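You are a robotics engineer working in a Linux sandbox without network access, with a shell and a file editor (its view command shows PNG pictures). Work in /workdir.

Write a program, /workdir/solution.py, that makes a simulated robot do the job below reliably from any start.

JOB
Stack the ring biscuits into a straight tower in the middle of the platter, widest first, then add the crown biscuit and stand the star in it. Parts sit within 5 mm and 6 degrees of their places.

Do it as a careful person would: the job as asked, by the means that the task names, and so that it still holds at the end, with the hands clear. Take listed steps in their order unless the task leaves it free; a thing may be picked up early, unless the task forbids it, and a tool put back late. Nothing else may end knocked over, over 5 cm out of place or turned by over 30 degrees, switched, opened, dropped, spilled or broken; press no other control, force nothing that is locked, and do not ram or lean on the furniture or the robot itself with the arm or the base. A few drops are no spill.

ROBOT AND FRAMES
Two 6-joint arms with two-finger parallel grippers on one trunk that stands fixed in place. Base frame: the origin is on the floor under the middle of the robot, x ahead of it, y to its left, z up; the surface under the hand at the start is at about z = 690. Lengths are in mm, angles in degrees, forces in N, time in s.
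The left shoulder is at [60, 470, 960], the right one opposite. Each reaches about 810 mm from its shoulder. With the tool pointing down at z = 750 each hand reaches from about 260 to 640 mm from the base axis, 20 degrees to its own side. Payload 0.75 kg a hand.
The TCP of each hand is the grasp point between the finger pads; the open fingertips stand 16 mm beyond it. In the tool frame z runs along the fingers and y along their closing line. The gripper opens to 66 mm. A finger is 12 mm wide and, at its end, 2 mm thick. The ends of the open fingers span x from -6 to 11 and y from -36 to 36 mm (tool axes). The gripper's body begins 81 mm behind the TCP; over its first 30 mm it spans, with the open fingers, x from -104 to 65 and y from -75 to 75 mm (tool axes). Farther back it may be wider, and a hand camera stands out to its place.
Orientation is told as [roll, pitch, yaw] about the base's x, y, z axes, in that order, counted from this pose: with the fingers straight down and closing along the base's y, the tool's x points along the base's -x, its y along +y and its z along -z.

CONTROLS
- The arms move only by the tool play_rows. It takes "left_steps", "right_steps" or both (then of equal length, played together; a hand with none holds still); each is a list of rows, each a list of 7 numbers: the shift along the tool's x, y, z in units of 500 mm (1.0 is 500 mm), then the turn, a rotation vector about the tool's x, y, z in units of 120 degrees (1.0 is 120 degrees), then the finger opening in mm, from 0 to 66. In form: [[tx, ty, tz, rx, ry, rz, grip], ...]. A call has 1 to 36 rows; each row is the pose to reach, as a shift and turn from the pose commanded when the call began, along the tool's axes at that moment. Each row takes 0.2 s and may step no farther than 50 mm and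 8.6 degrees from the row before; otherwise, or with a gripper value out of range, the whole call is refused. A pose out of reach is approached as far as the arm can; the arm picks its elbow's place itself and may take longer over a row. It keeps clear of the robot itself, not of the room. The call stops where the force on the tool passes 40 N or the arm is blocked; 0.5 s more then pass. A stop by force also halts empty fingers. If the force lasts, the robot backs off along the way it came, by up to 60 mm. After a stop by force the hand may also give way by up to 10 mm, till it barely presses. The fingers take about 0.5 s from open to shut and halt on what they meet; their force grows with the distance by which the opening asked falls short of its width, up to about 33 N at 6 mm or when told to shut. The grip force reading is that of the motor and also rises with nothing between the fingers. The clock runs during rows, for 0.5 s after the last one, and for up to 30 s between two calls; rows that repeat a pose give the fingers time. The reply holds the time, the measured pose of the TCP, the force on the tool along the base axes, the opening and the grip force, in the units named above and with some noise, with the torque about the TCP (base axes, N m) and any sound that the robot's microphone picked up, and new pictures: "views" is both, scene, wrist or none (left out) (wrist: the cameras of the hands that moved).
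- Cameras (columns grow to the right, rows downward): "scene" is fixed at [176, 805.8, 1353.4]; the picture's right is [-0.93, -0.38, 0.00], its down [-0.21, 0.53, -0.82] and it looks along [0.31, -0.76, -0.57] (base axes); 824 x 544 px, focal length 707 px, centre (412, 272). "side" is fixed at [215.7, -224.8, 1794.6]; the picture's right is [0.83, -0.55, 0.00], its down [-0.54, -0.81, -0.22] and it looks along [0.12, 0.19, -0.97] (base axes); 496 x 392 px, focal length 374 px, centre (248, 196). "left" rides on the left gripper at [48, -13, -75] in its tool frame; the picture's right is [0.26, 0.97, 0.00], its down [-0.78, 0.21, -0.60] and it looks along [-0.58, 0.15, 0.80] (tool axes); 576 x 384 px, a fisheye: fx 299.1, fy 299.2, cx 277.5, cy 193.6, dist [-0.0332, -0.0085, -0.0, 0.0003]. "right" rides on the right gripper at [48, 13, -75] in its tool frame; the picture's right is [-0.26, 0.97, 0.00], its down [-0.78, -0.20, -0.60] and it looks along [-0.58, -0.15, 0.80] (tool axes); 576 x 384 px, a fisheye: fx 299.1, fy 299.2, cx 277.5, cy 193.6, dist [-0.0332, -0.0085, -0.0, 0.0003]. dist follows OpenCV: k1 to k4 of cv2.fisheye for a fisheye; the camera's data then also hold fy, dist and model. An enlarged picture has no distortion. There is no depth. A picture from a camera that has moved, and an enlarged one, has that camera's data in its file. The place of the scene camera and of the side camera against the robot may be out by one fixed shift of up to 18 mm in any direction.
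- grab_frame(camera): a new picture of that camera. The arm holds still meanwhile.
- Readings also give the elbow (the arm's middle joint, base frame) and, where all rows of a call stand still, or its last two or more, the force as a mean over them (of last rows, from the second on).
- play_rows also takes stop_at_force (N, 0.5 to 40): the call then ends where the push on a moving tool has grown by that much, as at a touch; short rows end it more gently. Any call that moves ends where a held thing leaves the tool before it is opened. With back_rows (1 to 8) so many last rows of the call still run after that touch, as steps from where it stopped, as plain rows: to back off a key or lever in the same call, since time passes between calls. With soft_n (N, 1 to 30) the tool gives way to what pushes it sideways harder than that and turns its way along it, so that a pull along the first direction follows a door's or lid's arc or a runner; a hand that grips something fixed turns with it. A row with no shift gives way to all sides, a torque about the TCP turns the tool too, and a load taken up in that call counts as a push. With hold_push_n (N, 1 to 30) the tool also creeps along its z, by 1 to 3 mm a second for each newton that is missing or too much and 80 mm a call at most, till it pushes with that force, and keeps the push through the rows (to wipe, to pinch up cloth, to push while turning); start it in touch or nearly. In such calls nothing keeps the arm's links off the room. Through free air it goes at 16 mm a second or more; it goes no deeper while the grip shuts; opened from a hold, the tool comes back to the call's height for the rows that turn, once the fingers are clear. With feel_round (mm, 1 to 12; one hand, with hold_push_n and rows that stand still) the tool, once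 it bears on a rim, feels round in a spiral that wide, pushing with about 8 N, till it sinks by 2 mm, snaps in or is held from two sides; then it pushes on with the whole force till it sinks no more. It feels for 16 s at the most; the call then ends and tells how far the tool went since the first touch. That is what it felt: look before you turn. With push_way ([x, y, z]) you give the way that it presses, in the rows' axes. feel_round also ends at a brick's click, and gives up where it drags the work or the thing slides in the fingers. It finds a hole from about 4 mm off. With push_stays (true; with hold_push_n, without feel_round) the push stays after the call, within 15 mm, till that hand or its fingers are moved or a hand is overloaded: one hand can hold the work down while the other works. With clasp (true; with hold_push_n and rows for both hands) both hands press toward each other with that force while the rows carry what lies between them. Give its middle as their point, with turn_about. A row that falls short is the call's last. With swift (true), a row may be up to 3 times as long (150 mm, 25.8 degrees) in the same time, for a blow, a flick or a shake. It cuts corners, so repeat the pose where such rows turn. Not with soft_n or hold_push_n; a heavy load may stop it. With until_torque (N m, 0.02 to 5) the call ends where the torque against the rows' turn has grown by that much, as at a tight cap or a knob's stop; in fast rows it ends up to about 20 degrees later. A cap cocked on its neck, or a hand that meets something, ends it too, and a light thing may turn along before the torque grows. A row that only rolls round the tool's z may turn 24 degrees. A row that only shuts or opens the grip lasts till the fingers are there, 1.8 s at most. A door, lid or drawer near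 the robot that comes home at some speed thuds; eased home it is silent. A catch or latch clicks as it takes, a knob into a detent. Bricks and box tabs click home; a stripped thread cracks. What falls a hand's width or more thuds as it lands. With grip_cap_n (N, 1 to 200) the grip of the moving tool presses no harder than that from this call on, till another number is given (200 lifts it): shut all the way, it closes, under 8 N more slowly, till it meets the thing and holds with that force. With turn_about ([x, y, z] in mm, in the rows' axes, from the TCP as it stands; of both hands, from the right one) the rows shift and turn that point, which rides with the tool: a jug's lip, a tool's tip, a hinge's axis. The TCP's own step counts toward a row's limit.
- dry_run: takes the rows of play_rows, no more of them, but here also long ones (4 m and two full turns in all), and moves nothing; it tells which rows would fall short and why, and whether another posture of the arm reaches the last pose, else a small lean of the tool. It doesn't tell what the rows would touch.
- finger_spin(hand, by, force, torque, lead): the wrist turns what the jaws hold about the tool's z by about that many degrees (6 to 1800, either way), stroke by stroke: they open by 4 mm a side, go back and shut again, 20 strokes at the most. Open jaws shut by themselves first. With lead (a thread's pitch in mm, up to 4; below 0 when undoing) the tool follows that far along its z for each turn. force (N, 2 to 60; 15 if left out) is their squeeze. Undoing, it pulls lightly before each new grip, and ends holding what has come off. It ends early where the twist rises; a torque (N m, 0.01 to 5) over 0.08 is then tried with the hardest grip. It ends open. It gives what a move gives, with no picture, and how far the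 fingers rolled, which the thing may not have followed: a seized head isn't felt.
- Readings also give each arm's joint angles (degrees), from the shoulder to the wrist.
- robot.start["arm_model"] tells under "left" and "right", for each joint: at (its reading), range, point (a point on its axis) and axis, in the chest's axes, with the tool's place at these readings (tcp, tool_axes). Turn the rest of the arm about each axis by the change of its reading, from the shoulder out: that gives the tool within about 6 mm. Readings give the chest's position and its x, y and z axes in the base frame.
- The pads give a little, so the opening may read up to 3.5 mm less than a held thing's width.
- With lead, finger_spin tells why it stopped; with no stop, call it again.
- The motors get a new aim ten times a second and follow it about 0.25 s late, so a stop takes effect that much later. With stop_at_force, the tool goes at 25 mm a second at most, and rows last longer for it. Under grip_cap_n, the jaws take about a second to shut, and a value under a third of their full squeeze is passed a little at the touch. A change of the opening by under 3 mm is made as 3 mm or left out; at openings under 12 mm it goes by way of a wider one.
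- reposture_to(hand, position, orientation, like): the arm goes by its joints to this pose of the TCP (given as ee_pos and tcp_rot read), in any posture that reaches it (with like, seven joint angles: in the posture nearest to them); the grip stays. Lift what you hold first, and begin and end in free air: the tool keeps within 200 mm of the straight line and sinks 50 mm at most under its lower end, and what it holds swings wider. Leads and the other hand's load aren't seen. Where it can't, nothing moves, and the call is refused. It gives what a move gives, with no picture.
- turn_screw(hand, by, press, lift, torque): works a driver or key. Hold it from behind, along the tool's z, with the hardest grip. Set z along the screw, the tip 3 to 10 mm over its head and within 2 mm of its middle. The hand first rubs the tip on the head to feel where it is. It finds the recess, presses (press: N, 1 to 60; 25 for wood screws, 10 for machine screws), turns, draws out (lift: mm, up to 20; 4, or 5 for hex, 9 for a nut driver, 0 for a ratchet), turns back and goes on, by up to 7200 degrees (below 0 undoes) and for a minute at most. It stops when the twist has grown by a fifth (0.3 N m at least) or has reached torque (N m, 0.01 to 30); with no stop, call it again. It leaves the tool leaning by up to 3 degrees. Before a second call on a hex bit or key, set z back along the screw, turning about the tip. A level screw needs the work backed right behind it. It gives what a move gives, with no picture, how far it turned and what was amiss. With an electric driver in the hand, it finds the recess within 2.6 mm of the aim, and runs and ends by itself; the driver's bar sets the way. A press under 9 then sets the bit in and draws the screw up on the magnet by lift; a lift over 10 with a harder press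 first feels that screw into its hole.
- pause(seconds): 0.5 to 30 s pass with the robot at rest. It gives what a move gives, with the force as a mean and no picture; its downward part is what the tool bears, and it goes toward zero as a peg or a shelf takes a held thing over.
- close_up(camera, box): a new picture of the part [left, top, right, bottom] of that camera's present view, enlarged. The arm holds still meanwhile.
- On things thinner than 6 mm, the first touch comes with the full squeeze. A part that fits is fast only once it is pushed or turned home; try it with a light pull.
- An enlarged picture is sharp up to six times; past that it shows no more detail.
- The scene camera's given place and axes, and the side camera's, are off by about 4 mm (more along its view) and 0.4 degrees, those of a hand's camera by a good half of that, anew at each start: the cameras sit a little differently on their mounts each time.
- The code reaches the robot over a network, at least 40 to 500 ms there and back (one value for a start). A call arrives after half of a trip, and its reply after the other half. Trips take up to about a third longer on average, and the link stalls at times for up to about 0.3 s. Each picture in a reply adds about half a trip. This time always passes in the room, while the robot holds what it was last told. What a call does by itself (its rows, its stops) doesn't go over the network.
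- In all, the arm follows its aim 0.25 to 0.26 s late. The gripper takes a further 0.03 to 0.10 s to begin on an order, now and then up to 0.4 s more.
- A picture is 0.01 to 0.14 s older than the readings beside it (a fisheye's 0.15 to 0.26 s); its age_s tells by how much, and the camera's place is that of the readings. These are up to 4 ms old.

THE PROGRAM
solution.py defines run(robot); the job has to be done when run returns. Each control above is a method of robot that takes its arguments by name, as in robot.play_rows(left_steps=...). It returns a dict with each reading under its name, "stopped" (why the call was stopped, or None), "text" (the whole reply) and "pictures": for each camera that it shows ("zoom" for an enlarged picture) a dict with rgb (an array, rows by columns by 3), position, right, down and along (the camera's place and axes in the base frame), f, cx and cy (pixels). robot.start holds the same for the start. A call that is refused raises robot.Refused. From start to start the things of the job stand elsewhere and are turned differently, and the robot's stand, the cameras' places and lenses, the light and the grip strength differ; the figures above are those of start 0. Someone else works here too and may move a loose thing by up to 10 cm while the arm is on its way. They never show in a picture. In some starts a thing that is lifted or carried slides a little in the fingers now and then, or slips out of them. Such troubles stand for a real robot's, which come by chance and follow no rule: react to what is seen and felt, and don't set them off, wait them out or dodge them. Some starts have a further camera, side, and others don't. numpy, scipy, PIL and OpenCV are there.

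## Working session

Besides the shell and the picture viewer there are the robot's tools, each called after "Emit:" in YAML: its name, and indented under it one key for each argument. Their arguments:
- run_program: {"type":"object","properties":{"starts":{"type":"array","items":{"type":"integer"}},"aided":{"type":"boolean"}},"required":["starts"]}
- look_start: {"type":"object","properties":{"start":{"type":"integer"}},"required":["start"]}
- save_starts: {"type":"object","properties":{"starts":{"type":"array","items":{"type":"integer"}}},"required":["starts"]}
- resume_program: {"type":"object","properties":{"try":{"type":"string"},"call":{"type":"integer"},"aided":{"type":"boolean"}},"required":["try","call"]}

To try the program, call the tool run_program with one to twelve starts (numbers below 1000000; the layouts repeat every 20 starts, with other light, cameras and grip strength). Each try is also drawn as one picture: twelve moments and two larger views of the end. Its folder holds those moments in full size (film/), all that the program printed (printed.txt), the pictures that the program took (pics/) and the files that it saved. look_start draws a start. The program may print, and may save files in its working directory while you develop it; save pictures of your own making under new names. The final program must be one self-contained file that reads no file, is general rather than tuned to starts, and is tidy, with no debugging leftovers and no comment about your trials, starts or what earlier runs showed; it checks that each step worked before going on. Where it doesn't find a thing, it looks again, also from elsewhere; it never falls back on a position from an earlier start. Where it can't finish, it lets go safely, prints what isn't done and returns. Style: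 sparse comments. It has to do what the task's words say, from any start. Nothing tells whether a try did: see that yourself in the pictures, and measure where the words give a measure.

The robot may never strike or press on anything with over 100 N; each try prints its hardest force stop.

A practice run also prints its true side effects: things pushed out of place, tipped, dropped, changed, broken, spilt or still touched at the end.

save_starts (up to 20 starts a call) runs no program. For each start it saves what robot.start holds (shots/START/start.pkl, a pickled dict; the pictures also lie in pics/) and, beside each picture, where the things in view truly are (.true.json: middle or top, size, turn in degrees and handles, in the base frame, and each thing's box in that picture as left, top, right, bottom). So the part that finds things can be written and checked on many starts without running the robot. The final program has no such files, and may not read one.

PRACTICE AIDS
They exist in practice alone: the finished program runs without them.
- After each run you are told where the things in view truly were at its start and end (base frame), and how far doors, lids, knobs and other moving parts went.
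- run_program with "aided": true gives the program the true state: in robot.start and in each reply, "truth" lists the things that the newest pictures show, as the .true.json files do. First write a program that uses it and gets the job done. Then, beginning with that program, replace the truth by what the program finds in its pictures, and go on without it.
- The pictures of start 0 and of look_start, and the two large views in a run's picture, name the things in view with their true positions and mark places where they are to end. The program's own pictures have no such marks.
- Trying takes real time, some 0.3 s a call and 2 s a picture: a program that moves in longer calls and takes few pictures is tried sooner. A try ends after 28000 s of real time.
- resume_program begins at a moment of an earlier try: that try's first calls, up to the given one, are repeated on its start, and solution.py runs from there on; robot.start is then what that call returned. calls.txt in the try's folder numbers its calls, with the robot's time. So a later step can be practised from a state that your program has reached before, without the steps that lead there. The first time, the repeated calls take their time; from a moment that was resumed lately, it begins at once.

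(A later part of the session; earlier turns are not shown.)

```bash
cd /workdir; sed -n 420,850p dev/main.py
```

```text
    def backward(self, pose):
        upper, lower, hand = self.links
        x, y, z = np.moveaxis(pose[..., :3, 3] - hand * pose[..., :3, 2] - self.shoulder, -1, 0)
        bend = np.arccos(np.clip((x * x + y * y + z * z - upper ** 2 - lower ** 2) / (2 * upper * lower), -1, 0.975))
        rise = np.arctan2(np.hypot(x, y), z) - np.arctan2(lower * np.sin(bend), upper + lower * np.cos(bend))
        yaw = np.arctan2(y, x)
        w = np.swapaxes(euler('ZY', yaw, rise + bend), -1, -2) @ pose[..., :3, :3]
        return np.stack([yaw, rise - self.crank, bend + self.crank, np.arctan2(w[..., 1, 2], w[..., 0, 2]),
                         np.arccos(np.clip(w[..., 2, 2], -1, 1)), np.arctan2(w[..., 2, 1], -w[..., 2, 0])], -1)

    def weight(self, q):
        """Gravity load on each joint, in rough units."""
        elbow, wrist, axes = self.points(q)
        ahead = np.stack([np.cos(q[..., 0]), np.sin(q[..., 0]), 0 * q[..., 0]], -1)
        upper, lower, hand = [(v * ahead).sum(-1) / 300 for v in
                              (elbow - self.shoulder, wrist - elbow, self.links[2] * axes[..., 2])]
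        twist = np.cross(wrist - elbow, axes[..., 2])[..., 2] / -400
        return np.stack([0 * hand, 1.4 * upper + lower + 0.2 * hand, lower + 0.2 * hand, twist, hand, 0 * hand], -1)

    def bias(self, q, errors):
        flex = np.zeros(errors.shape[:-1] + (6,))
        flex[..., [1, 2, 4]] = errors[..., self.FLEX]
        return errors[..., self.OFFSET] + flex * self.weight(q)

    def ends(self, errors):
        base = frame(place=self.shoulder) @ nudge(errors[..., self.BASE]) @ frame(place=-self.shoulder)
        return base, self.mount @ nudge(errors[..., self.MOUNT]) @ nudge(errors[..., self.JITTER])

    def camera(self, q=None, errors=None):
        q, errors = self.q if q is None else q, self.errors if errors is None else errors
        base, mount = self.ends(errors)
        return base @ self.forward(q + self.bias(q, errors)) @ mount

    def tool(self, q=None):
        """The true pose of the fingers."""
        return self.camera(q) @ inv(self.eye)

    def solve(self, pose):
        base, mount = self.ends(self.errors)
        q = self.backward(inv(base) @ pose @ self.eye @ inv(mount))
        return q - self.bias(q - self.errors[self.OFFSET], self.errors)

    def strain(self, q):
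        """Cost of postures; infinite beyond reach and near the joints' limits."""
        span = np.maximum(*[norm(self.points(q + shift)[1] - self.shoulder, axis=-1)
                            for shift in (0, self.errors[self.OFFSET])])
        within = ((q > self.limits[0] + self.MARGIN) & (q < self.limits[1] - self.MARGIN)).all(-1)
        cost = (np.maximum(span - 550, 0) / 22) ** 2 + (np.maximum(span - 582, 0) / 5) ** 2
        cost += (np.maximum(q[..., 1] / DEG - 62, 0) / 5) ** 2 + (np.maximum(30 - q[..., 4] / DEG, 0) / 15) ** 2
        cost += (q[..., 3] / 1.5) ** 2 + (q[..., 5] / 2) ** 2
        return np.where(within & (span < REACH) & (q[..., 4] > 15 * DEG), cost, np.inf)

    def anchor(self):
        """Give an absolute command, so that later relative rows start from a known pose."""
        pose = self.resting()
        angles = Rotation.from_matrix(pose[:3, :3] @ tool_axes(0, 0)).as_euler('xyz', degrees=True)
        with suppress(self.robot.Refused):
            reply = self.robot.reposture_to(hand=self.name, position=pose[:3, 3].tolist(), orientation=angles.tolist())
            self.read(reply)
            self.command = self.resting() if reply['stopped'] else pose

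    def resting(self):
        """The command under which the arm would sag to where it is."""
        return self.forward(self.q - self.SAG * self.weight(self.q))

    def send(self, poses, **options):
        even, last = [], self.command
        for pose in poses:
            step = difference(last, pose)
            count = int(max(norm(step[:3]) / 48, norm(step[3:]) / (8.2 * DEG))) + 1
            even += [frame(turn(step[3:] * s) @ last[:3, :3], last[:3, 3] + step[:3] * s)
                     for s in np.arange(1, count + 1) / count]
            last = pose
        for first in range(0, len(even), 36):
            batch = np.array(even[first:first + 36])
            steps = difference(np.eye(4), inv(self.command) @ batch) / np.repeat([500, 120 * DEG], 3)
            rows = np.c_[steps, np.full(len(steps), self.grip)].tolist()
            try:
                reply = self.robot.play_rows(**{self.name + '_steps': rows}, **options)
            except self.robot.Refused as refusal:
                raise Trouble(refusal) from refusal
            self.command = batch[-1]
            self.read(reply)
            if reply['stopped']:
                self.command = self.resting()
                raise Trouble(f"the {self.name} arm stopped: {reply['stopped']}")

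    def follow(self, path):
        """Play joint angles, each led by the friction that it has to overcome."""
        weight = self.weight(path)
        band = (self.FRICTION[0] + self.FRICTION[1] * np.abs(weight)) * DEG
        last, way, aims = self.q, np.zeros(6), []
        for q, load, width in zip(path, weight, band):
            moves = np.abs(q - last) > self.SLACK
            way, last = np.where(moves, np.sign(q - last), way), np.where(moves, q, last)
            aims.append(q - self.SAG * load + way * width)
        self.send(self.forward(np.array(aims + aims[-1:])))

    def glide(self, pose, pace=8.0):
        """A straight move of the true tool."""
        start = self.tool()
        step = difference(start, pose)
        count = int(1.3 * max(norm(step[:3]) / pace, norm(step[3:]) / (0.25 * pace * DEG))) + 2
        share = np.sin(np.arange(1, count + 1) / count * 1.2)[:, None] / np.sin(1.2)
        self.follow(self.solve(frame(turn(share * step[3:]) @ start[:3, :3], start[:3, 3] + share * step[:3])))

    def miss(self, pose):
        return norm((self.tool() - pose)[:3, 3])

    def settle(self, pose, within):
        """Small corrections scatter; so try a few and take the first good one."""
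        for attempt in range(6):
            if self.miss(pose) < within + 0.2 * attempt:
                break
            self.follow(self.solve(frame(self.tool()[:3, :3], pose[:3, 3]))[None])
        return self.miss(pose)

        self.grip = opening
        self.send([self.command] * 3, grip_cap_n=SQUEEZE)


class World:
    """Kalman filter over the errors of the arms and the poses of the parts."""

    def __init__(self, arms):
        self.arms = arms
        self.platter = Part('platter', (PALE,), 0, 84.7, 12, 2.5, 2.5)
        self.holder = Part('holder', (DOUGH,), 0, 16, 32)
        self.biscuits = [Part(f'ring {n + 1}', (DOUGH,), 52.05 - 4 * n, 66.95 - 4 * n, 12.93, 4.2, 4.2) for n in range(11)]
        self.biscuits.append(Crown())
        self.star = Star()
        self.parts = parts = [self.platter, *self.biscuits, self.star, self.holder]
        size = len(Arm.SPREAD)
        self.x = np.zeros(size * len(arms) + 6 * len(parts))
        self.cover = np.diag(np.r_[np.tile(Arm.SPREAD, len(arms)), np.ones(6 * len(parts))] ** 2)
        for n, arm in enumerate(arms):
            arm.slot = np.arange(n * size, (n + 1) * size)
            arm.errors = self.x[n * size:(n + 1) * size]
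        for n, part in enumerate(parts):
            part.slot, part.axes = size * len(arms) + 6 * n + np.arange(6), np.eye(3)
        self.blue, self.board = np.zeros(Plan.GRID.shape[:2], np.float32), Plan.GRID[[0, -1], [0, -1]]

    def known(self):
        return [part for part in self.parts if part.known]

    def grip(self, part):
        """The filter's own pose of a part: in the tool's frame while it is held."""
        return nudge(self.x[part.slot]) @ frame(part.axes)

    def pose(self, part):
        return part.hand.tool() @ self.grip(part) if part.hand else self.grip(part)

    def chart(self, view, arm):
        """Note the extent of the board."""
        self.blue = np.maximum(self.blue, Plan(view, arm.camera(), BOARD).layer(view.board))
        solid = cv2.morphologyEx((self.blue > 0.5).astype(np.uint8), cv2.MORPH_OPEN, np.ones((7, 7)))
        count, labels = cv2.connectedComponents(cv2.dilate(solid, np.ones((15, 15))))
        if count > 1:
            cells = Plan.GRID[(labels == np.bincount(labels[solid > 0]).argmax()) & (solid > 0)]
            self.board = np.array([cells.min(0), cells.max(0)])

    def floor(self, points, margin):
        """Height of whatever stands under the points, or within a margin of them."""
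        x, y = points[..., 0], points[..., 1]
        leaflet = np.clip(BOARD + 2 * (x + margin - self.board[1, 0] - 16), BOARD, 960)
        height = np.where(np.abs(y - self.board[:, 1].mean()) < 260 + margin, leaflet, BOARD)
        height = np.where(x < STAND_EDGE, STAND_TOP, height)
        for part in self.known():
            if not part.hand:
                pose = self.pose(part)
                over = np.hypot(x - pose[0, 3], y - pose[1, 3]) < part.radius + margin
                height = np.where(over, np.maximum(height, apply(pose, part.hull)[:, 2].max()), height)
        return height

    def reset(self, slot, value, spread):
        self.x[slot] = value
        self.cover[slot] = self.cover[:, slot] = 0
        self.cover[slot, slot] = np.square(spread)

    def put(self, part, pose, across, height=0.2, tilt=0.3, yaw=0.3):
        part.axes, part.known = pose[:3, :3].copy(), True
        self.reset(part.slot, np.r_[pose[:3, 3], 0, 0, 0], [across, across, height, tilt * DEG, tilt * DEG, yaw * DEG])

    def loosen(self, part, across, height=0, tilt=0):
        """Allow that a part has shifted; a held one turns about the fingertips."""
        spread = np.diag([across, across, height] + [tilt * DEG] * 3)
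        if part.hand:
            spread[:3, 3:] = np.cross(spread[3:, 3:], self.x[part.slot[:3]] - [0, 0, 12]).T
        self.cover[np.ix_(part.slot, part.slot)] += spread @ spread.T

    def age(self):
        """What the arm model leaves unexplained fades as an arm moves on."""
        for arm in self.arms:
            slot = arm.slot[Arm.JITTER]
            kept = 0.97 * np.exp(-np.abs(arm.q - arm.seen_at).max() / (25 * DEG))
            self.x[slot] *= kept
            self.cover[slot] *= kept
            self.cover[:, slot] *= kept
            self.cover[slot, slot] += (1 - kept ** 2) * Arm.SPREAD[Arm.JITTER] ** 2
            self.cover[arm.slot[:6], arm.slot[:6]] += (1 - kept) * (0.01 * DEG) ** 2
            arm.seen_at = arm.q

    def pin(self, slot):
        """Take the present values as exact; this fixes the free origin of the frame."""
        gain = self.cover[:, slot] @ inv(self.cover[np.ix_(slot, slot)] * 1.0001)
        self.cover -= gain @ self.cover[slot]

    def match(self, view, camera, parts, usable, margin):
        """Give each outline point to the part whose surface its ray passes most closely."""
        rays = view.ray @ camera[:3, :3].T
        owner, gap = np.full(len(rays), -1), np.full(len(rays), 1e3)
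        depth, normal = np.full(len(rays), 100.0), np.zeros_like(rays)
        for n, part in enumerate(parts):
            pose = self.pose(part)
            offset = pose[:3, 3] - camera[:3, 3]
            ahead = rays @ offset
            near = np.flatnonzero(usable & np.isin(view.kind, part.kinds) & (ahead > -part.size)
                                  & (offset @ offset - ahead ** 2 < (part.size + margin) ** 2))
            if len(near):
                g, d, u = part.graze(-offset @ pose[:3, :3], rays[near] @ pose[:3, :3])
                better = (g < gap[near]) & (view.breadth[near] * d > 2.5)
                near = near[better]
                owner[near], gap[near], depth[near], normal[near] = n, g[better], d[better], u[better] @ pose[:3, :3].T
        agrees = (normal * (view.outward @ camera[:3, :3].T)).sum(1) > 0.4
        return owner, gap, depth, normal, agrees

    def motion(self, arm, offset=np.eye(4)):
        """How a frame that rides with an arm's camera moves with the filter's state."""
        slope = np.zeros((6, len(self.x)))
        shifted = arm.camera(errors=arm.errors + 1e-5 * np.eye(len(arm.errors)))
        slope[:, arm.slot] = difference(arm.camera() @ offset, shifted @ offset).T / 1e-5
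        return slope

    def part_motion(self, part):
        arm = part.hand
        slope = self.motion(arm, inv(arm.eye) @ self.grip(part)) if arm else np.zeros((6, len(self.x)))
        slope[:, part.slot] = np.kron(np.eye(2), arm.tool()[:3, :3] if arm else np.eye(3))
        return slope

    def fit(self, view, arm, parts, usable=True):
        """Iterated, robust filter update from one view."""
        prior, cover, size = self.x.copy(), self.cover, len(self.x)
        margin = 50.0
        for stage in range(14):
            camera = arm.camera()
            if stage % 4 == 0:
                own_motion = self.motion(arm)
                motions = [np.vstack([own_motion, -self.part_motion(part)]) for part in parts]
            owner, gap, depth, normal, agrees = self.match(view, camera, parts, usable, margin)
            lever = depth[:, None] * (view.ray @ camera[:3, :3].T)
            information, pull, widest = np.zeros((size, size)), np.zeros(size), 0
            for n, (part, motion) in enumerate(zip(parts, motions)):
                own = (owner == n) & agrees
                if not own.any():
                    continue
                u, reach = normal[own], lever[own] + camera[:3, 3] - self.pose(part)[:3, 3]
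                slope = np.c_[u, np.cross(lever[own], u), u, np.cross(reach, u)]
                doubt = ((slope @ (motion @ cover @ motion.T)) * slope).sum(1)
                doubt = np.minimum(2 * doubt, 30 ** 2) * 0.45 ** stage
                pixel = view.pixel[own] * depth[own]
                scale = 0.9 ** 2 + pixel ** 2 + doubt
                weight = np.minimum(pixel, 1) / 6 / (0.35 ** 2 + (0.5 * pixel) ** 2 + doubt / 20)
                weight /= (1 + gap[own] ** 2 / scale) ** 2
                information += motion.T @ (slope.T @ (slope * weight[:, None])) @ motion
                pull -= motion.T @ (slope.T @ (weight * gap[own]))
                widest = max(widest, scale.max())
            margin = 4 + 3 * np.sqrt(widest)
            after = np.linalg.solve(np.eye(size) + cover @ information, cover)
            step = prior + after @ (pull + information @ (self.x - prior)) - self.x
            self.x += step
            if widest < 9 and stage > 4 and np.abs(step).max() < 0.03:
                break
        self.cover = (after + after.T) / 2

    def supports(self, view, arm, parts, usable=True):
        """For each part: the outline length that agrees with it, its share of what lies near, how far round it goes."""
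        camera, found = arm.camera(), {}
        owner, gap, depth, _, agrees = self.match(view, camera, parts, usable, 7)
        pixel = view.pixel * depth
        for n, part in enumerate(parts):
            near = (owner == n) & (gap < 6)
            good = near & agrees & (np.abs(gap) < 1.0 + pixel)
            local = apply(inv(self.pose(part)) @ camera, view.ray[good] * depth[good, None])
            sectors = np.unique(np.floor(np.arctan2(local[:, 1], local[:, 0]) / (20 * DEG)))
            found[part] = 2 * pixel[good].sum(), (pixel[good].sum() + 1e-3) / (pixel[near].sum() + 1e-3), len(sectors) / 18
        return found

    def support(self, view, arm, part, usable=True):
        return self.supports(view, arm, [part] + [p for p in self.known() if p is not part], usable)[part]

    def denied(self, view, arm, part):
        """Whether the picture shows bare ground where the part is taken to be."""
        camera, pose = arm.camera(), self.pose(part)
        if part is self.holder or norm(pose[:3, 3] - camera[:3, 3]) > NEAR:
            return False
        probes = apply(pose, part.probes)
        hits = view.sample((view.dough, view.pale, view.red)[part.kinds[0]], camera, probes).sum()
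        misses = view.sample(view.board if PALE in part.kinds else view.bare, camera, probes).sum()
        return misses >= 6 and misses > 0.3 * hits

    def vanished(self, view, arm):
        """The parts that are not where they were; of the tower only the top is in doubt."""
        gone = []
        buried = [part for part in self.parts if part.stacked][:-1]
        for part, (length, share, _) in self.supports(view, arm, self.known()).items():
            if part.hand or part in buried or share > 0.75 and length > 2 * part.radius:
                continue
            misfit = part.hole and not part.stacked and share < 0.6 and length > 4 * part.radius * share
            if misfit or self.denied(view, arm, part):
                gone.append(part)
        return gone

    def test(self, view, arm, part, guess, spread, usable):
        """Fit a guess without keeping it; gives the pose that it led to and its support."""
        saved = self.x.copy(), self.cover.copy(), part.axes, part.known
        self.put(part, guess, *spread)
        self.fit(view, arm, [part], usable)
        pose, support = self.pose(part), self.support(view, arm, part, usable)
        if self.denied(view, arm, part):
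            support = 0, 0, 0
        self.x[:], self.cover, part.axes, part.known = saved
        return pose, *support

    def search_platter(self, view, arm):
        plan = Plan(view, arm.camera(), BOARD + 10)
        for _, place in plan.peaks(plan.platter_score(view), 1, 0.15):
            pose, _, share, around = self.test(view, arm, self.platter, frame(place=[*place, BOARD + 6]), (6,), True)
            if share > 0.7 and around > 0.45:
                shift = np.r_[(pose - self.pose(self.platter))[:2, 3], 0]
                for part in [self.platter] + [p for p in self.parts if p.stacked]:
                    yield part, frame(place=shift) @ self.pose(part), (3, 0.2, 0.2)

    def unexplained(self, view, arm):
        return self.match(view, arm.camera(), self.known(), True, 4)[1] > 2.5

    def search_flat(self, view, arm, missing):
        """Look for biscuits that lie flat on the board."""
        camera, free = arm.camera(), self.unexplained(view, arm)
        plan = Plan(view, camera, BOARD + 7)
        dough, bare = plan.layer(view.dough), plan.layer(view.blue | view.pale)
        for part in self.biscuits:
            if part.known and not part.hand and not part.stacked:
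                dough[part.distance(apply(inv(self.pose(part)), plan.points)).reshape(dough.shape) < 3] = 0
        guesses = []
        for part in missing:
            score = plan.band(dough - bare, part.hole + 1, part.radius - 1)
            score += 0.5 * plan.band(bare - dough, part.radius + 3, part.radius + 9)
            score += 0.5 * (plan.band(bare - dough, part.hole - 9, part.hole - 3) if part.hole else score / 2)
            guesses += [(value, place, part) for value, place in plan.peaks(score, 2, 0.6)
                        if norm([*place, BOARD] - camera[:3, 3]) < NEAR
                        and (np.abs(np.clip(place, *self.board) - place) < 20).all()]
        for _, place, part in sorted(guesses, key=lambda guess: -guess[0]):
            if not part.known:
                guess, spread = frame(place=[*place, BOARD + part.half]), (4, 0.2, 0.3)
                pose, _, share, around = self.test(view, arm, part, guess, spread, free)
                if around > 0.6 and share > 0.75:
                    yield part, pose, spread
                    free &= self.unexplained(view, arm)

    def rests(self, part, pose):
        """Whether a part at this pose lies on the table, the board or another part."""
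        hull = apply(pose, part.hull)
        gaps = [p.distance(apply(inv(self.pose(p)), hull)).min() for p in self.known() if not p.hand]
        return -8 < min(gaps, default=9) and -17 < min(gaps + [hull[:, 2].min() - BOARD]) < 9

    def search_fallen(self, view, arm, part, spot):
        """Match a biscuit's outline against the many ways in which it could lie round a spot."""
        camera, free = arm.camera(), self.unexplained(view, arm)
        column, row = view.spot[free & (view.kind == DOUGH) & (view.breadth > 0.012)].astype(int).T
        apart = np.ones(view.dough.shape, np.uint8)
        apart[row, column] = 0
        apart = cv2.distanceTransform(apart, cv2.DIST_L2, 5) / view.focal[0]
        core = circle(part.radius - 7.3, 0, 24)

        def score(six, blur):
            line = apply(nudge(six), core)
            sight = line - camera[:3, 3]
            across = np.cross(sight, np.roll(line, 1, 1) - np.roll(line, -1, 1))
            across *= 7.3 / norm(across, axis=-1, keepdims=True)
            gaps = view.sample(apart, camera, np.array([line + across, line - across]), 1) * norm(sight, axis=-1)
            return np.exp(-(gaps / blur) ** 2).sum((0, 2)) - 2 * view.sample(view.bare, camera, line).sum(1)

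        random = np.random.default_rng(0)
        six = random.normal(0, 1, (15000, 6)) * [60, 60, 0, 0.4, 0.4, 0] + [*spot, 0, 0, 0, 0]
        line = apply(nudge(six), core)
        six[:, 2] = (self.floor(line, -6) - line[..., 2]).max(1) + part.half
        for blur in (6, 5, 4, 3, 2.5, 2):
            best = six[np.argsort(-score(six, blur))[:60]]
            six = np.repeat(best, 50, 0) + random.normal(0, 0.7 * blur, (3000, 6)) * [1, 1, 1, 0.025, 0.025, 0]
        for guess in nudge(best[::20]):
            pose, length, share, _ = self.test(view, arm, part, guess, (4, 5, 8), free)
            if share > 0.75 and length > 1.8 * part.radius and self.rests(part, pose):
                yield part, pose, (4, 5, 8)
                return

    def search_star(self, view, arm):
        """At first the star stands in its holder; later it may stand in the crown too, or lie anywhere."""
        camera, tests = arm.camera(), []
        ways = [(p, self.pose(p)[2, 3] + p.half + Star.SEAT, None) for p in (self.holder, self.biscuits[-1])
                if p.known and (p.stacked or p is self.holder)]
        ways += [(None, BOARD + height, axes) for height, axes in Star.RESTS] if self.holder.known else [(None, BOARD + 48, None)]
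        for base, height, lying in ways:
            plan = Plan(view, camera, height)
            for _, place in plan.peaks(plan.band(plan.layer(view.red), 0, 16), 1, 0.08):
                near = norm(place - self.pose(base)[:2, 3]) < 20 if base else norm(place - camera[:2, 3]) < 220
                if lying is None:
                    guesses, spread = euler('Z', np.arange(0, 180, 45) * DEG), (6, 0.3, 0.5, 25)
                else:
                    guesses, spread = euler('Z', np.arange(0, 360, 24) * DEG) @ lying, (6, 8, 8, 15)
                for guess in frame(guesses, [*place, height]) if near else ():
                    tests.append((*self.test(view, arm, self.star, guess, spread, True), spread))
        if tests:
            pose, length, share, _, spread = max(tests, key=lambda test: test[1])
            if length > 48 and share > 0.7:
                yield self.star, pose, spread
                if not self.holder.known:
                    yield self.holder, frame(place=[*pose[:2, 3], BOARD + 16]), (1,)

    def search(self, view, arm, sought):
        if not self.platter.known:
            yield from self.search_platter(view, arm)
        missing = [part for part in self.biscuits if not part.known]
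        if missing:
            yield from self.search_flat(view, arm, missing)
        if sought and sought[0] in self.biscuits and not sought[0].known:
            yield from self.search_fallen(view, arm, *sought)
        if not self.star.known:
            yield from self.search_star(view, arm)

    def observe(self, view, arm, only=None, sought=None):
```

```bash
cd /workdir; sed -n 850,1210p dev/main.py
```

```text
    def observe(self, view, arm, only=None, sought=None):
        """Update from a hand camera's view; unless only some parts count, drop what has gone and look for it."""
        self.age()
        x, cover = self.x.copy(), self.cover.copy()
        self.fit(view, arm, [p for p in self.known() if only is None or p in only])
        if only:
            return
        gone, found = self.vanished(view, arm), []
        for part in gone:
            if self.platter.known or not part.stacked:
                part.known = part.stacked = False
        for part, pose, spread in self.search(view, arm, sought):
            if part is self.star or not part.stacked and norm((pose - self.pose(part))[:3, 3]) > 25:
                part.examined = False
            self.put(part, pose, *spread)
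            found.append((part, pose, spread))
        if gone or found:
            self.x[:], self.cover = x, cover
            for part, pose, spread in found:
                self.put(part, pose, *spread)
            self.fit(view, arm, self.known())


class Job:
    def __init__(self, robot):
        self.robot = robot
        self.arms = [Arm(robot, 'left'), Arm(robot, 'right')]
        self.world = World(self.arms)
        self.platter, self.star, self.holder = self.world.platter, self.world.star, self.world.holder
        self.crown = self.world.biscuits[-1]
        self.order = [*self.world.biscuits, self.star]
        self.facing = None
        self.surveyed = self.doubtful = False
        self.parked = set()
        self.random = np.random.default_rng(0)

    # Keeping clear

    def cost(self, arm, poses, opening, part=None, play=1.2):
        """Cost of standing at these tool poses; infinite where the arm cannot or would touch something."""
        q = arm.solve(poses)
        cost = arm.strain(q)
        fine = np.isfinite(cost)
        if not fine.any():
            return cost
        poses, q = poses[fine], q[fine]
        body = apply(poses, BODY)
        room = (body[..., 2] - self.world.floor(body, 18)).min(-1)
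        edge = np.minimum(body[..., 0], apply(arm.forward(q), BODY)[..., 0])
        edge = np.where(body[..., 2] < STAND_TOP + 70, edge, 1e3).min(-1) - STAND_EDGE
        tips = apply(poses, fingers(FINGER, opening))
        free = np.minimum(tips[..., 2] - BOARD + 2, tips[..., 0] - STAND_EDGE).min(-1)
        tips = np.concatenate([tips, tips + [0, 0, 12], tips + [0, 0, 30]], -2)
        for other in self.world.known():
            pose = self.world.pose(other)
            near = norm(poses[:, :3, 3] - pose[:3, 3], axis=1).min() < other.size + 90
            if near and other is not part and not other.hand:
                free = np.minimum(free, other.distance(apply(inv(pose), tips)).min(-1))
        tight = np.maximum(1 - room / 35, 0) * 2 + np.maximum(1 - edge / 20, 0) * 2 + np.maximum(1 - free / 4, 0) * 3
        cost[fine] += np.where((room > 12) & (edge > 4) & (free > play), tight, np.inf)
        return cost

    def travel(self, arm, pose):
        """Move through the joints to a pose, rising wherever something is in the way."""
        self.parked.discard(arm)
        goal = arm.solve(pose)
        path = arm.tool(np.linspace(arm.q, goal, 50))
        shape = np.vstack([BODY, fingers(FINGER, max(arm.grip, arm.opening))])
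        if arm.load:
            shape = np.vstack([shape, apply(self.world.grip(arm.load), arm.load.hull)])
        points = apply(path, shape)
        lift = np.maximum(self.world.floor(points, 16) + 18 - points[..., 2], 0).max(1)
        run = np.r_[0, np.cumsum(norm(np.diff(points[..., :2], axis=0), axis=-1).max(1))]
        lift = (lift - 1.5 * np.maximum(np.abs(run[:, None] - run) - 8, 0)).max(1)
        route = np.vstack([arm.q, arm.solve(raised(path, lift)), goal])
        steps = difference(arm.tool(route[:-1]), arm.tool(route[1:]))
        pace = 20 if arm.load else 30
        rows = np.maximum(norm(steps[:, :3], axis=1) / pace, norm(steps[:, 3:], axis=1) / (0.2 * pace * DEG))
        rows = np.r_[0, np.cumsum(rows + 1e-6)]
        count = int(rows[-1]) + 4
        speed = np.minimum(np.minimum(np.arange(1, count + 1), np.arange(count, 0, -1) * 0.6) / 2, 1)
        at = np.cumsum(speed) / speed.sum() * rows[-1]
        arm.follow(np.stack([np.interp(at, rows, joint) for joint in route.T], -1))
        if arm.miss(pose) > 15:
            raise Trouble(f'the {arm.name} arm fell short')

    def park(self, arm):
        if arm not in self.parked:
            self.travel(arm, frame(tool_axes(0, 0), [350, arm.side * 450, 980]))
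            self.parked.add(arm)

    def use(self, arm):
        self.park(self.arms[arm is self.arms[0]])

    # Looking

    def grab(self, arm):
        arm.lens = View(self.robot.grab_frame(camera=arm.name)['pictures'][arm.name], arm.lens.tint)
        return arm.lens

    def zoom(self, arm, box):
        return View(self.robot.close_up(camera=arm.name, box=box)['pictures']['zoom'], arm.lens.tint)

    def look(self, arm, only=None, sought=None):
        view = self.grab(arm)
        self.world.observe(view, arm, only, sought)
        return view

    def peer(self, arm, parts):
        """Look at an enlarged picture of the star and of what lies under it."""
        camera, point = arm.camera(), self.world.pose(self.star)[:3] @ [0, 0, -22, 1]
        size = np.array(arm.lens.image.shape[1::-1])
        half = np.clip(50 * arm.lens.focal[0] / norm(point - camera[:3, 3]), 48, size.min() / 2)
        spot = np.clip(arm.lens.project(camera, point[None])[0], half, size - half)
        view = self.zoom(arm, np.r_[spot - half, spot + half].astype(int).tolist())
        self.world.observe(view, arm, parts)
        return view

    def aim(self, arm, point, distance, lean=0, aside=0, beside=None):
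        """Bring the hand camera to look at a point, from about the wished distance and direction."""
        bearing = np.arctan2(*(point - arm.shoulder)[1::-1])
        yaws, leans, spans = np.meshgrid(np.arange(-90, 91, 15), np.arange(-20, 41, 10), [1, 1.25, 1.6])
        yaws, leans, spans = yaws.ravel(), leans.ravel(), spans.ravel()
        sight = arm.eye[:3, 3] + distance * spans[:, None] * np.array([-0.36, 0.13 * arm.side, 0.92])
        poses = frame(tool_axes(bearing + yaws * DEG, leans * DEG), point) @ frame(place=-sight)
        cost = self.cost(arm, raised(poses, -15), OPEN) + arm.strain(arm.solve(poses))
        cost += ((yaws - aside) / 25) ** 2 + ((leans - lean) / 12) ** 2 + 6 * (spans - 1)
        if beside:
            shape = np.vstack([BODY, fingers(FINGER, OPEN)])
            apart = cKDTree(apply(beside.tool(), shape)).query(apply(poses, shape))[0].min(1)
            line = np.linspace(point, (poses @ arm.eye)[:, :3, 3], 20)
            hidden = np.maximum(55 - cKDTree(apply(beside.tool(), BODY)).query(line)[0].min(0), 0)
            cost += np.where(apart < 85, np.inf, hidden / 2)
        if not np.isfinite(cost.min()):
            return False
        if not beside:
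            self.use(arm)
        arm.grip = OPEN
        self.travel(arm, poses[cost.argmin()])
        return True

    def calibrate_fingers(self, arm):
        """Find where the hand camera sits against the fingertips that it sees."""
        shots = []
        for opening in (OPEN, 30):
            arm.set_grip(opening)
            view = self.zoom(arm, [160, 60, 400, 280])
            mask = cv2.morphologyEx(view.dark.astype(np.uint8), cv2.MORPH_OPEN, np.ones((5, 5)))
            edge = cv2.distanceTransform(1 - mask, cv2.DIST_L2, 5) - cv2.distanceTransform(mask, cv2.DIST_L2, 5)
            line = np.vstack([np.linspace(a, b, 10) for a, b in zip(FINGER_OUTLINE, FINGER_OUTLINE[1:])])
            shots.append((view, cv2.GaussianBlur(edge, (0, 0), 1), fingers(line, arm.opening)))
        arm.grip = OPEN

        def misfit(shift):
            gaps = []
            for view, edge, line in shots:
                spots = view.project(frame(place=shift) @ arm.mount, line)
                gaps.append(map_coordinates(edge, spots.T[::-1], order=1, mode='nearest'))
            return np.concatenate(gaps)

        best = min((least_squares(misfit, [x, 0, 0], loss='soft_l1') for x in (-3, 4, -10)), key=lambda fit: fit.cost)
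        if np.median(np.abs(best.fun)) > 1.5:
            return False
        arm.eye = frame(place=best.x) @ arm.mount
        return True

    def survey(self):
        def sightings(view, camera, least):
            plan = Plan(view, camera, BOARD + 10)
            return plan.peaks(plan.platter_score(view), 1, least)

        seen = [s for p in self.robot.start['pictures'].values() for s in sightings(View(p), camera_pose(p), 0.1)]
        point = np.r_[max(seen, key=lambda s: s[0])[1] if seen else (480, 0), BOARD]
        for arm in self.arms:
            arm.anchor()
        for arm in self.arms:
            for distance, lean, aside in ((330, 0, 0), (270, 20, 40), (250, 10, -40)):
                if not self.aim(arm, point, distance, lean, aside):
                    continue
                if not self.platter.known:
                    for _, place in sightings(self.grab(arm), arm.camera(), 0.25):
                        self.world.put(self.platter, frame(place=[*place, BOARD + 6]), 30, 0.05, 0.05)
                self.look(arm, [self.platter])
                if self.platter.known:
                    point = self.world.pose(self.platter)[:3, 3]
            self.world.chart(arm.lens, arm)
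            self.world.observe(arm.lens, arm)
            calibrated = False
            for ahead, aside in ((-130, 150), (-60, 330), (70, 330)):
                if self.aim(arm, point + [ahead, aside * arm.side, 0], 300):
                    self.world.chart(self.grab(arm), arm)
                    self.world.observe(arm.lens, arm)
                    calibrated = calibrated or self.calibrate_fingers(arm)
        self.world.pin(np.r_[self.platter.slot[:2], self.arms[0].slot[0]])
        for part in self.world.known():
            part.examined = True
        self.surveyed = True

    def nearest_arm(self, point):
        return min(self.arms, key=lambda arm: norm(point - arm.shoulder) + 40 * (arm in self.parked))

    def locate(self, part):
        """Look for a part round its last known place, then all over the board."""
        last = self.world.pose(part)[:3, 3]
        last[2] = self.world.floor(last, 10) if last[0] > STAND_EDGE else BOARD
        spots = [np.array([x, y, BOARD]) for x in np.linspace(*self.world.board[:, 0], 5)[1::2]
                 for y in np.linspace(*self.world.board[:, 1], 7)]
        spots.sort(key=lambda spot: norm(spot - last))
        views = [(last, 0, 0), (last, -10, 50), (last, 20, -50)] if last[0] else []
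        views += [(spot, lean, aside) for lean, aside in ((0, 0), (-10, 50)) for spot in spots]
        for spot, lean, aside in views:
            arm = self.nearest_arm(spot)
            if not part.known and self.aim(arm, spot, 260, lean, aside):
                self.look(arm, sought=(part, spot[:2]))
        if not part.known:
            raise Stuck(f'{part.name} is nowhere to be seen')

    # Planning

    def stands(self, arm, part, pose, grasps, spins):
        """For each grasp of a part at a pose: the least cost and the spin that gives it."""
        tools = pose @ spin(spins) @ np.array([tool for tool, _, _ in grasps])[:, None]
        cost = np.array([self.cost(arm, row, opening, part) + 0.3 * arm.strain(arm.solve(raised(row, 40))) + extra / 2
                         for row, (_, opening, extra) in zip(tools, grasps)])
        return cost.min(1), spins[cost.argmin(1)]

    def plan(self, part, start, goal, spins, grasps=None):
        """The cheapest way to take a part from one pose to another with one grasp; a new try varies the grasp."""
        best, grasps = (np.inf,), grasps or part.grasps()
        for arm in self.arms:
            if max(norm(p[:2, 3] - arm.shoulder[:2]) for p in (start, goal)) > REACH + 190:
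                continue
            take, angles = self.stands(arm, part, start, grasps, part.SPINS)
            cost = take + self.stands(arm, part, goal, grasps, spins)[0]
            cost += self.random.uniform(0, 2, len(grasps)) * min(max(part.tries - 1, 0), 3)
            n = cost.argmin()
            if cost[n] < best[0]:
                best = cost[n], arm, *grasps[n][:2], angles[n], goal
        return best

    def landing(self, arm, part, goals, spins):
        """The pose at which the part, as it is now held, is best let go; None if there is none."""
        poses = np.concatenate([goal @ spin(spins) for goal in goals])
        tools = poses @ inv(self.world.grip(part))
        cost = self.cost(arm, tools, min(OPEN, arm.opening + 11), part, -0.5)
        cost += 0.3 * arm.strain(arm.solve(raised(tools, 40)))
        return poses[cost.argmin()] if np.isfinite(cost.min()) else None

    def room(self, part, spots):
        """How far a part at these spots would be from the other parts and from the edges of the board."""
        gaps = [norm(spots - self.world.pose(p)[:2, 3], axis=-1) - p.radius
                for p in self.world.known() if p is not part and not p.hand]
        edges = np.minimum(spots - self.world.board[0], self.world.board[1] - spots).min(-1)
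        return np.min([edges, *gaps], 0) - part.radius

    def free_spots(self, part):
        """Places on the board with room for a part, those that suit both arms first."""
        if part is self.star:
            return [self.socket(self.holder)]
        spots = Plan.GRID[::5, ::5].reshape(-1, 2)
        spots = spots[self.room(part, spots) > 10]
        room = self.room(part, spots)
        far = np.max([norm(spots - arm.shoulder[:2], axis=1) for arm in self.arms], 0)
        chosen = []
        for n in np.argsort(np.maximum(far, 600) - 3 * np.minimum(room, 30)):
            if len(chosen) < 6 and all(norm(spots[n] - spot) > 45 for spot in chosen):
                chosen.append(spots[n])
        return [frame(place=[*spot, BOARD + part.half]) for spot in chosen]

    def meeting(self, giver, taker, part, grasps, costs):
        """How the hands best pass a part on: the giver's pose, the part's turn to the taker and the grasp's number."""
        grip = self.world.grip(part)
        busy = cKDTree(fingers(FINGER, giver.opening + 6))
        ways = []
        for n in np.flatnonzero(costs < costs.min() + 1.5):
            tool, opening, _ = grasps[n]
            for over in part.PASSES:
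                take = grip @ over @ tool
                if take[2, 2] < 0 and busy.query(apply(take, fingers(FINGER, opening)))[0].min() > 12:
                    ways.append((over, n, take, grip @ over @ raised(tool, 100)))
        if not ways:
            raise Stuck(f'{part.name} cannot be passed on')
        overs, numbers, takes, waits = map(np.array, zip(*ways))
        spread = np.array([100, 90, 60, 70 * DEG, 70 * DEG, np.pi])
        trial = self.random.uniform(-1, 1, (20000, 6)) * spread + [420, 0, 990, -giver.side * np.pi / 2, np.pi / 2, 0]
        way = self.random.integers(len(ways), size=len(trial))
        for shrink in (0.2, 0.1, 0.05, 0):
            poses = frame(euler('ZYZ', *trial[:, 3:].T), trial[:, :3])
            cost = costs[numbers[way]] + 2 * takes[way, 2, 2] + ((trial[:, 2] - 900) / 120) ** 2
            for arm, offset in ((giver, frame()), (giver, BACK_OFF), (taker, takes[way]), (taker, waits[way])):
                cost += self.cost(arm, poses @ offset, OPEN) / 2
            best = np.repeat(np.argsort(cost)[:40], 60)
            trial, way = trial[best] + shrink * spread * self.random.uniform(-1, 1, (len(best), 6)), way[best]
        if not np.isfinite(cost.min()):
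            raise Stuck(f'{part.name} cannot be passed on')
        return poses[best[0]], overs[way[0]], numbers[way[0]]

    def socket(self, base):
        """The pose of the star when it stands in the crown or in its holder."""
        return frame(self.facing, self.world.pose(base)[:3] @ [0, 0, base.half + Star.SEAT, 1])

    def seat(self, part):
        if part is self.star:
            return self.socket(self.crown)
        below = sum(2 * p.half for p in self.order[:self.order.index(part)])
        return frame(place=[*self.world.pose(self.platter)[:2, 3], BOARD + 12 + below + part.half])

    def seated(self, part, within):
        if not (part.known and part.examined) or part.hand or part.up < 0 or part is self.star and self.facing is None:
            return False
        pose = self.world.pose(part)
        shift = (pose - self.seat(part))[:3, 3]
        return max(norm(shift[:2]), abs(shift[2]), 50 * norm(pose[:2, 2])) < within

    # Handling

    def watch(self, arm, part, *doubt):
        """Look at a biscuit anew, allowing for a small shift or, if that does not explain the view, a large one."""
        self.world.loosen(part, *doubt)
        view = self.look(arm)
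        length, share, _ = self.world.support(view, arm, part)
        if part.known and share < 0.6 and length > 0:
            self.world.loosen(part, 6, 4, 12)
            self.world.observe(view, arm)
        return self.world.support(view, arm, part)

    def examine(self, part):
        """Find out which way up a biscuit lies that has been out of sight."""
        arm, votes, part.up = self.nearest_arm(self.world.pose(part)[:3, 3]), 0, 1
        depth = 6 if part is self.crown else 0.5
        self.world.loosen(part, 2, depth, 1)
        for aside in (0, 50, -50, 90, -90):
            if part.known and abs(votes) < 1.5 and self.aim(arm, self.world.pose(part)[:3, 3], 150, 30, aside):
                length, share, _ = self.watch(arm, part, 0.5)
                if length > 1.5 * part.radius and share > 0.6:
                    votes += part.uprightness(arm.lens, arm.camera(), self.world.pose(part))
        part.examined = True
        if part.known and votes < -0.5:
            part.up = -1
            self.watch(arm, part, 1, depth, 1)

    def study_star(self, arm, *doubt):
        """Measure the star from two sides; one that has been out of sight is first sought anew from close by."""
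        star, shares = self.star, []
        self.world.loosen(star, *doubt)
        for lean, aside in ((20, 25), (10, -35), (25, 60), (0, 0)):
            if star.known and self.aim(arm, self.world.pose(star)[:3, 3], 170, lean, aside * arm.side):
                self.look(arm, None if star.examined else [self.platter])
                view = self.peer(arm, [star, self.crown, self.holder])
                if not star.examined and min(shares, default=0) < 0.65:
                    star.known, shares = False, []
                    self.world.observe(view, arm)
                length, share, _ = self.world.support(view, arm, star)
                shares.append(share * (length > 30))
                if len(shares) > 1 and (max(shares) > 0.55 if star.examined else min(shares) > 0.65):
                    star.examined = True
                    return
        star.known = False

    def measure(self, eyes, parts, *doubt):
        """Measure the held star with one or both hand cameras; it may have slid farther than expected."""
```

```bash
cd /workdir; sed -n 1210,1547p dev/main.py
```

```text
        """Measure the held star with one or both hand cameras; it may have slid farther than expected."""
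        for spread in (doubt, (5, 5, 12)):
            self.world.loosen(self.star, *spread)
            if max(self.world.support(self.peer(eye, parts), eye, self.star)[1] for eye in eyes) > 0.55:
                break

    def close_on(self, arm, part, grasp, opening):
        """Come down on a part and shut the fingers; grasp() gives the tool's pose as it is best known."""
        def check():
            if part is self.star:
                self.look(arm)
            else:
                self.watch(arm, part, 2)
            if not part.known or norm(grasp()[:3, 3] - planned[:3, 3]) > 12:
                raise Trouble(f'{part.name} has moved')

        planned = grasp()
        self.use(arm)
        arm.grip = OPEN
        self.travel(arm, raised(planned, 60))
        check()
        arm.grip = opening
        arm.glide(raised(grasp(), 2 * part.half + 1), 12)
        check()
        arm.settle(raised(grasp(), 2 * part.half + 1), 2.5)
        arm.glide(grasp(), 4)
        if arm.miss(grasp()) > 4.5 or arm.settle(grasp(), 0.8 if part is self.star else 1.5) > 2.5:
            raise Trouble(f'the fingers did not get round {part.name}')
        arm.set_grip(0)
        if arm.opening < EMPTY:
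            raise Trouble(f'missed {part.name}')

    def pick(self, arm, part, tool, opening, angle):
        self.close_on(arm, part, lambda: self.world.pose(part) @ spin(angle) @ tool, opening)
        grip = inv(arm.tool()) @ self.world.pose(part) @ spin(angle)
        arm.load, arm.taken, part.hand, part.stacked = part, arm.tool(), arm, False
        self.world.put(part, grip, 0.5, 0.5, 0.5, 0.5)

    def square(self):
        """Turn the standing star to face the way it did, by shutting the fingers on its faces."""
        def wanted():
            return frame(self.facing, self.world.pose(self.star)[:3, 3])

        turned = np.arcsin(min(1, abs(self.world.pose(self.star)[:3, 0] @ self.facing[:, 1])))
        if not 4.5 * DEG < turned < 60 * DEG or self.star.tries > 3:
            return False
        cost, *way = self.plan(self.star, wanted(), wanted(), Star.SPINS)
        if cost > 20:
            return False
        arm, tool, opening, angle, _ = way
        self.star.tries += 1
        self.close_on(arm, self.star, lambda: wanted() @ spin(angle) @ tool, opening + 20)
        self.release(arm, self.star, wanted())
        self.study_star(arm, 1, 1, 5)
        return True

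    def confirm(self, arm, part, *doubt):
        length, share, _ = self.watch(arm, part, *doubt)
        if share < 0.55 or length < 0.4 * part.radius:
            self.put_back(arm, part)
            raise Trouble(f'{part.name} was not held as planned')

    def lift(self, arm, part):
        if part is self.star:
            arm.glide(raised(arm.tool(), 50), 4)
        else:
            arm.glide(raised(arm.tool(), 35), 5)
            self.confirm(arm, part, 0.7, 0.3, 4)

    def release(self, arm, part, rest):
        arm.set_grip(min(OPEN, arm.opening + 11))
        arm.load = part.hand = None
        self.world.put(part, rest, 1.5, 0.3, 0.4)
        arm.glide(raised(arm.tool(), 2 * part.half + 20), 6)

    def put_back(self, arm, part):
        """Let go of a part where it was taken."""
        self.travel(arm, raised(arm.taken, 35))
        arm.glide(raised(arm.taken, 2), 4)
        self.release(arm, part, self.world.pose(part))
        part.known = False

    def hand_over(self, giver, part, choices):
        """Let the other hand take an overturned biscuit from its far face, or the star by its faces."""
        def grasp(distance):
            return self.world.pose(part) @ over @ raised(tool, distance)

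        taker, grasps = self.arms[giver is self.arms[0]], part.grasps()
        stands = [(*self.stands(taker, part, goal, grasps, spins), goal) for goals, spins in choices for goal in goals]
        costs, angles, spot = min(stands, key=lambda stand: max(stand[0].min(), 10))
        pose, over, n = self.meeting(giver, taker, part, grasps, costs)
        tool, opening, _ = grasps[n]
        self.travel(giver, pose)
        taker.grip, taker.taken = OPEN, spot @ spin(angles[n]) @ tool
        self.travel(taker, grasp(100))
        try:
            for distance in (65, 2 * part.half + 6, 0):
                self.world.loosen(part, 0.7, 0.7, 1)
                self.look(taker, [part])
                if part is self.star:
                    self.measure([taker], [part], 1, 1, 3)
                taker.grip = opening
                taker.glide(grasp(distance), 5)
            taker.settle(grasp(0), 1.5)
            with suppress(Trouble):
                taker.set_grip(0)
            if not EMPTY < taker.opening < opening - 4:
                raise Trouble(f'{part.name} was not passed on')
            grip = inv(taker.tool()) @ self.world.pose(part) @ over
            giver.load, taker.load, part.hand, part.up = None, part, taker, part.up * over[2, 2]
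            self.world.put(part, grip, 2, 2, 3)
        finally:
            empty = giver if taker.load else taker
            empty.set_grip(min(OPEN, empty.opening + 14))
            empty.glide(empty.tool() @ BACK_OFF, 5)
            self.park(empty)
        taker.anchor()
        return taker

    def place(self, arm, part, goal):
        on_tower = norm((goal - self.seat(part))[:2, 3]) < 1

        def over(height):
            aim = frame(goal[:3, :3], self.seat(part)[:3, 3]) if on_tower else goal
            if norm((aim - goal)[:3, 3]) > 10 or on_tower and self.unfinished()[0] is not part:
                raise Trouble('the platter or the tower has moved')
            tool = aim @ inv(self.world.grip(part))
            if not np.isfinite(self.cost(arm, tool[None], min(OPEN, arm.opening + 11), part, -1.5)[0]):
                raise Trouble(f'{part.name} has slid in the fingers')
            return raised(tool, height)

        self.travel(arm, over(32))
        self.confirm(arm, part, 0.5, 0.5, 1.5)
        for _ in range(3):
            arm.glide(over(11))
            self.watch(arm, part, 0.3, 0.3, 1)
            arm.glide(over(1.3), 4)
            if arm.settle(over(1.3), 1.4) < 1.8:
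                break
        self.release(arm, part, frame(goal[:3, :3], [*self.world.pose(part)[:2, 3], goal[2, 3]]))
        part.stacked = on_tower
        self.world.loosen(part, 2, 0.2, 0.5)
        seen = False
        for lean, aside in ((10, 0), (0, 60), (0, -60)):
            if part.known and self.aim(arm, self.world.pose(part)[:3, 3] - [0, 0, 25], 200, lean, aside):
                length, share, _ = self.watch(arm, part, 0.3)
                seen |= length > 30 and share > 0.65
                if seen and (not on_tower or self.seated(part, 2)):
                    break
        part.known, part.stacked = part.known and seen, False
        self.doubtful |= part is self.crown

    def insert(self, arm, star, goal):
        """Lower the stem into its hole while both hand cameras watch; once in, it draws the crown to the middle."""
        base = min((self.crown, self.holder), key=lambda part: norm((self.world.pose(part) - goal)[:2, 3]))
        other = self.arms[arm is self.arms[0]]

        def over(height):
            place = self.socket(base)[:3, 3]
            if base is self.crown and height < star.STEM - 10:
                place[:2] += np.clip(self.seat(base)[:2, 3] - place[:2], -2.5, 2.5)
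            return raised(frame(goal[:3, :3], place), height) @ inv(self.world.grip(star))

        def measure(*doubt):
            self.world.loosen(base, 0.5)
            self.measure(eyes, [star, base], *doubt)

        def lower(height):
            arm.glide(over(height), 3)
            measure(0.3, 0.3, 1)
            return (self.world.pose(star) - self.socket(base))[2, 3] < height + 4

        self.travel(arm, over(star.STEM + 22))
        watched = self.aim(other, goal[:3, 3], 260, 15, 30 * other.side, beside=arm)
        eyes = [other, arm] if watched else [arm]
        for eye in eyes:
            self.look(eye, [self.platter, *self.world.biscuits])
        measure(1.5, 1.5, 4)
        for height in (star.STEM + 12, star.STEM + 4):
            arm.glide(over(height), 3)
            measure(0.4, 0.4, 1)
        arm.settle(over(star.STEM + 4), 1.0)
        for height in (star.STEM - 6, star.STEM - 16, 0.8):
            if not lower(height) and not lower(height):
                raise Trouble('the stem did not go in')
        arm.settle(over(0.8), 1.1)
        self.park(other)
        self.release(arm, star, frame(goal[:3, :3], self.socket(base)[:3, 3]))
        self.world.loosen(base, 1.5)
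        self.study_star(arm, 1, 1, 3)

    def deliver(self, arm, part, goal):
        """Take the held part to its goal or, if it is held too badly for that, out of the hand."""
        choices = [([goal], part.SPINS), ([goal], Part.SPINS), (self.free_spots(part), Part.SPINS)]
        by_stem = part is self.star and inv(self.world.grip(part))[2] @ [0, 0, 12, 1] < -Star.SEAT
        if by_stem or part.up < 0 and part is self.unfinished()[0]:
            arm = self.hand_over(arm, part, choices)
        for goals, spins in choices:
            pose = self.landing(arm, part, goals, spins)
            if pose is not None:
                return (self.insert if part is self.star else self.place)(arm, part, pose)
        self.put_back(arm, part)
        raise Trouble(f'{part.name} cannot be set down as it is held')

    def route(self, part, goals):
        """How to take a part to the goal that suits best, or to where another grasp gets it there."""
        start = self.world.pose(part)
        way = min((self.plan(part, start, goal, part.SPINS) for goal in goals), key=lambda way: way[0])
        if way[0] > 7 and part is self.star and start[2, 2] < 0.8:
            by_stem = self.plan(part, start, start, part.SPINS, part.stem_grasps())
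            return (*by_stem[:5], goals[0]) if by_stem[0] < 3 * way[0] else way
        if way[0] > 14 and part is self.star:
            way = min(way, self.plan(part, start, goals[0], Part.SPINS), key=lambda way: way[0])
        if way[0] > (30 if part is self.star else 9):
            least = way[0] - 4
            for spot in self.free_spots(part):
                first = self.plan(part, start, spot, Part.SPINS)
                total = first[0] + (self.plan(part, spot, goals[0], Part.SPINS)[0] if first[0] < least else 0)
                if total < least:
                    least, way = total, first
        return way

    def carry(self, part, goals):
        cost, *way = self.route(part, goals)
        if not np.isfinite(cost):
            part.known = False
            raise Trouble(f'{part.name} is out of reach')
        arm, tool, opening, angle, goal = way
        self.pick(arm, part, tool, opening, angle)
        self.lift(arm, part)
        self.deliver(arm, part, goal)

    # The job

    def recover(self):
        reply = self.robot.pause(seconds=1)
        for arm in self.arms:
            arm.read(reply)
            if arm.load and arm.opening < EMPTY:
                part, pose = arm.load, self.world.pose(arm.load)
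                arm.load = part.hand = None
                self.world.put(part, pose, 1)
                part.known, self.doubtful = False, True
            with suppress(Trouble):
                if not arm.load and arm.grip == 0:
                    arm.set_grip(min(OPEN, arm.opening + 11))
                if arm not in self.parked:
                    arm.glide(raised(arm.tool(), 40))
            arm.anchor()

    def inspect(self):
        """Measure all that is stacked afresh, from several sides."""
        tower = [part for part in self.order if part.stacked]
        for part in [self.platter, *tower]:
            self.world.loosen(part, 1.5, 0.2, 0.3)
        point = self.world.pose(self.platter)[:3, 3] + [0, 0, 5 * len(tower)]
        for arm in sorted(self.arms, key=lambda arm: arm in self.parked):
            for aside in (-30, 30):
                if self.aim(arm, point, 280, 20, aside):
                    self.look(arm)
        self.doubtful = False

    def unfinished(self):
        """The parts that are not yet in their places, in their order."""
        sound = self.platter.known
        for part in self.order:
            sound = part.stacked = sound and self.seated(part, 4 if part.stacked or part.tries > 2 else 2.6)
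        return [part for part in self.order if not part.stacked]

    def step(self):
        """Do what comes next; tells whether all is done."""
        if not self.surveyed:
            self.survey()
        if not self.platter.known:
            self.locate(self.platter)
        left = self.unfinished()
        if not left:
            if self.square():
                return False
            self.inspect()
            return not self.unfinished()
        part, middle = left[0], self.world.pose(self.platter)[:2, 3]
        held = [p for p in left if p.hand]
        strays = [p for p in left if p.known and norm(self.world.pose(p)[:2, 3] - middle) < 80 + p.radius]
        place = self.world.pose(part)[:3, 3]
        if held:
            self.deliver(held[0].hand, held[0], self.seat(part) if part.hand else self.free_spots(held[0])[0])
        elif not part.known:
            self.locate(part)
        elif strays and strays != [part]:
            top = max(strays, key=lambda p: self.world.pose(p)[2, 3])
            self.carry(top, self.free_spots(top))
        elif part is self.star and not part.examined:
            self.study_star(self.nearest_arm(place), 3, 3, 5)
        elif not part.examined and self.room(part, place[:2]) > 1:
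            self.examine(part)
        elif not part.examined:
            self.carry(part, self.free_spots(part))
        elif self.doubtful and not strays:
            self.inspect()
        elif part is self.star and self.facing is None:
            self.study_star(self.nearest_arm(place), 1, 0.2, 0.5)
            if part.known:
                self.facing = euler('Z', np.arctan2(*self.world.pose(part)[1::-1, 0]))
        else:
            part.tries += 1
            self.carry(part, [self.seat(part)])
        return False

    def build(self):
        troubles = 0
        for _ in range(80):
            try:
                if self.step():
                    return
            except Trouble as trouble:
                troubles += 1
                self.recover()
                if troubles > 15:
                    raise Stuck(trouble) from trouble
        raise Stuck('too many tries')

    def run(self):
        try:
            self.build()
        except Stuck as reason:
            print(f'Stopped: {reason}. Not in place:', ', '.join(part.name for part in self.unfinished()))
        for arm in self.arms * 2:
            try:
                if arm.load:
                    self.put_back(arm, arm.load)
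                self.park(arm)
            except Trouble:
                self.recover()


def run(robot):
    Job(robot).run()
```

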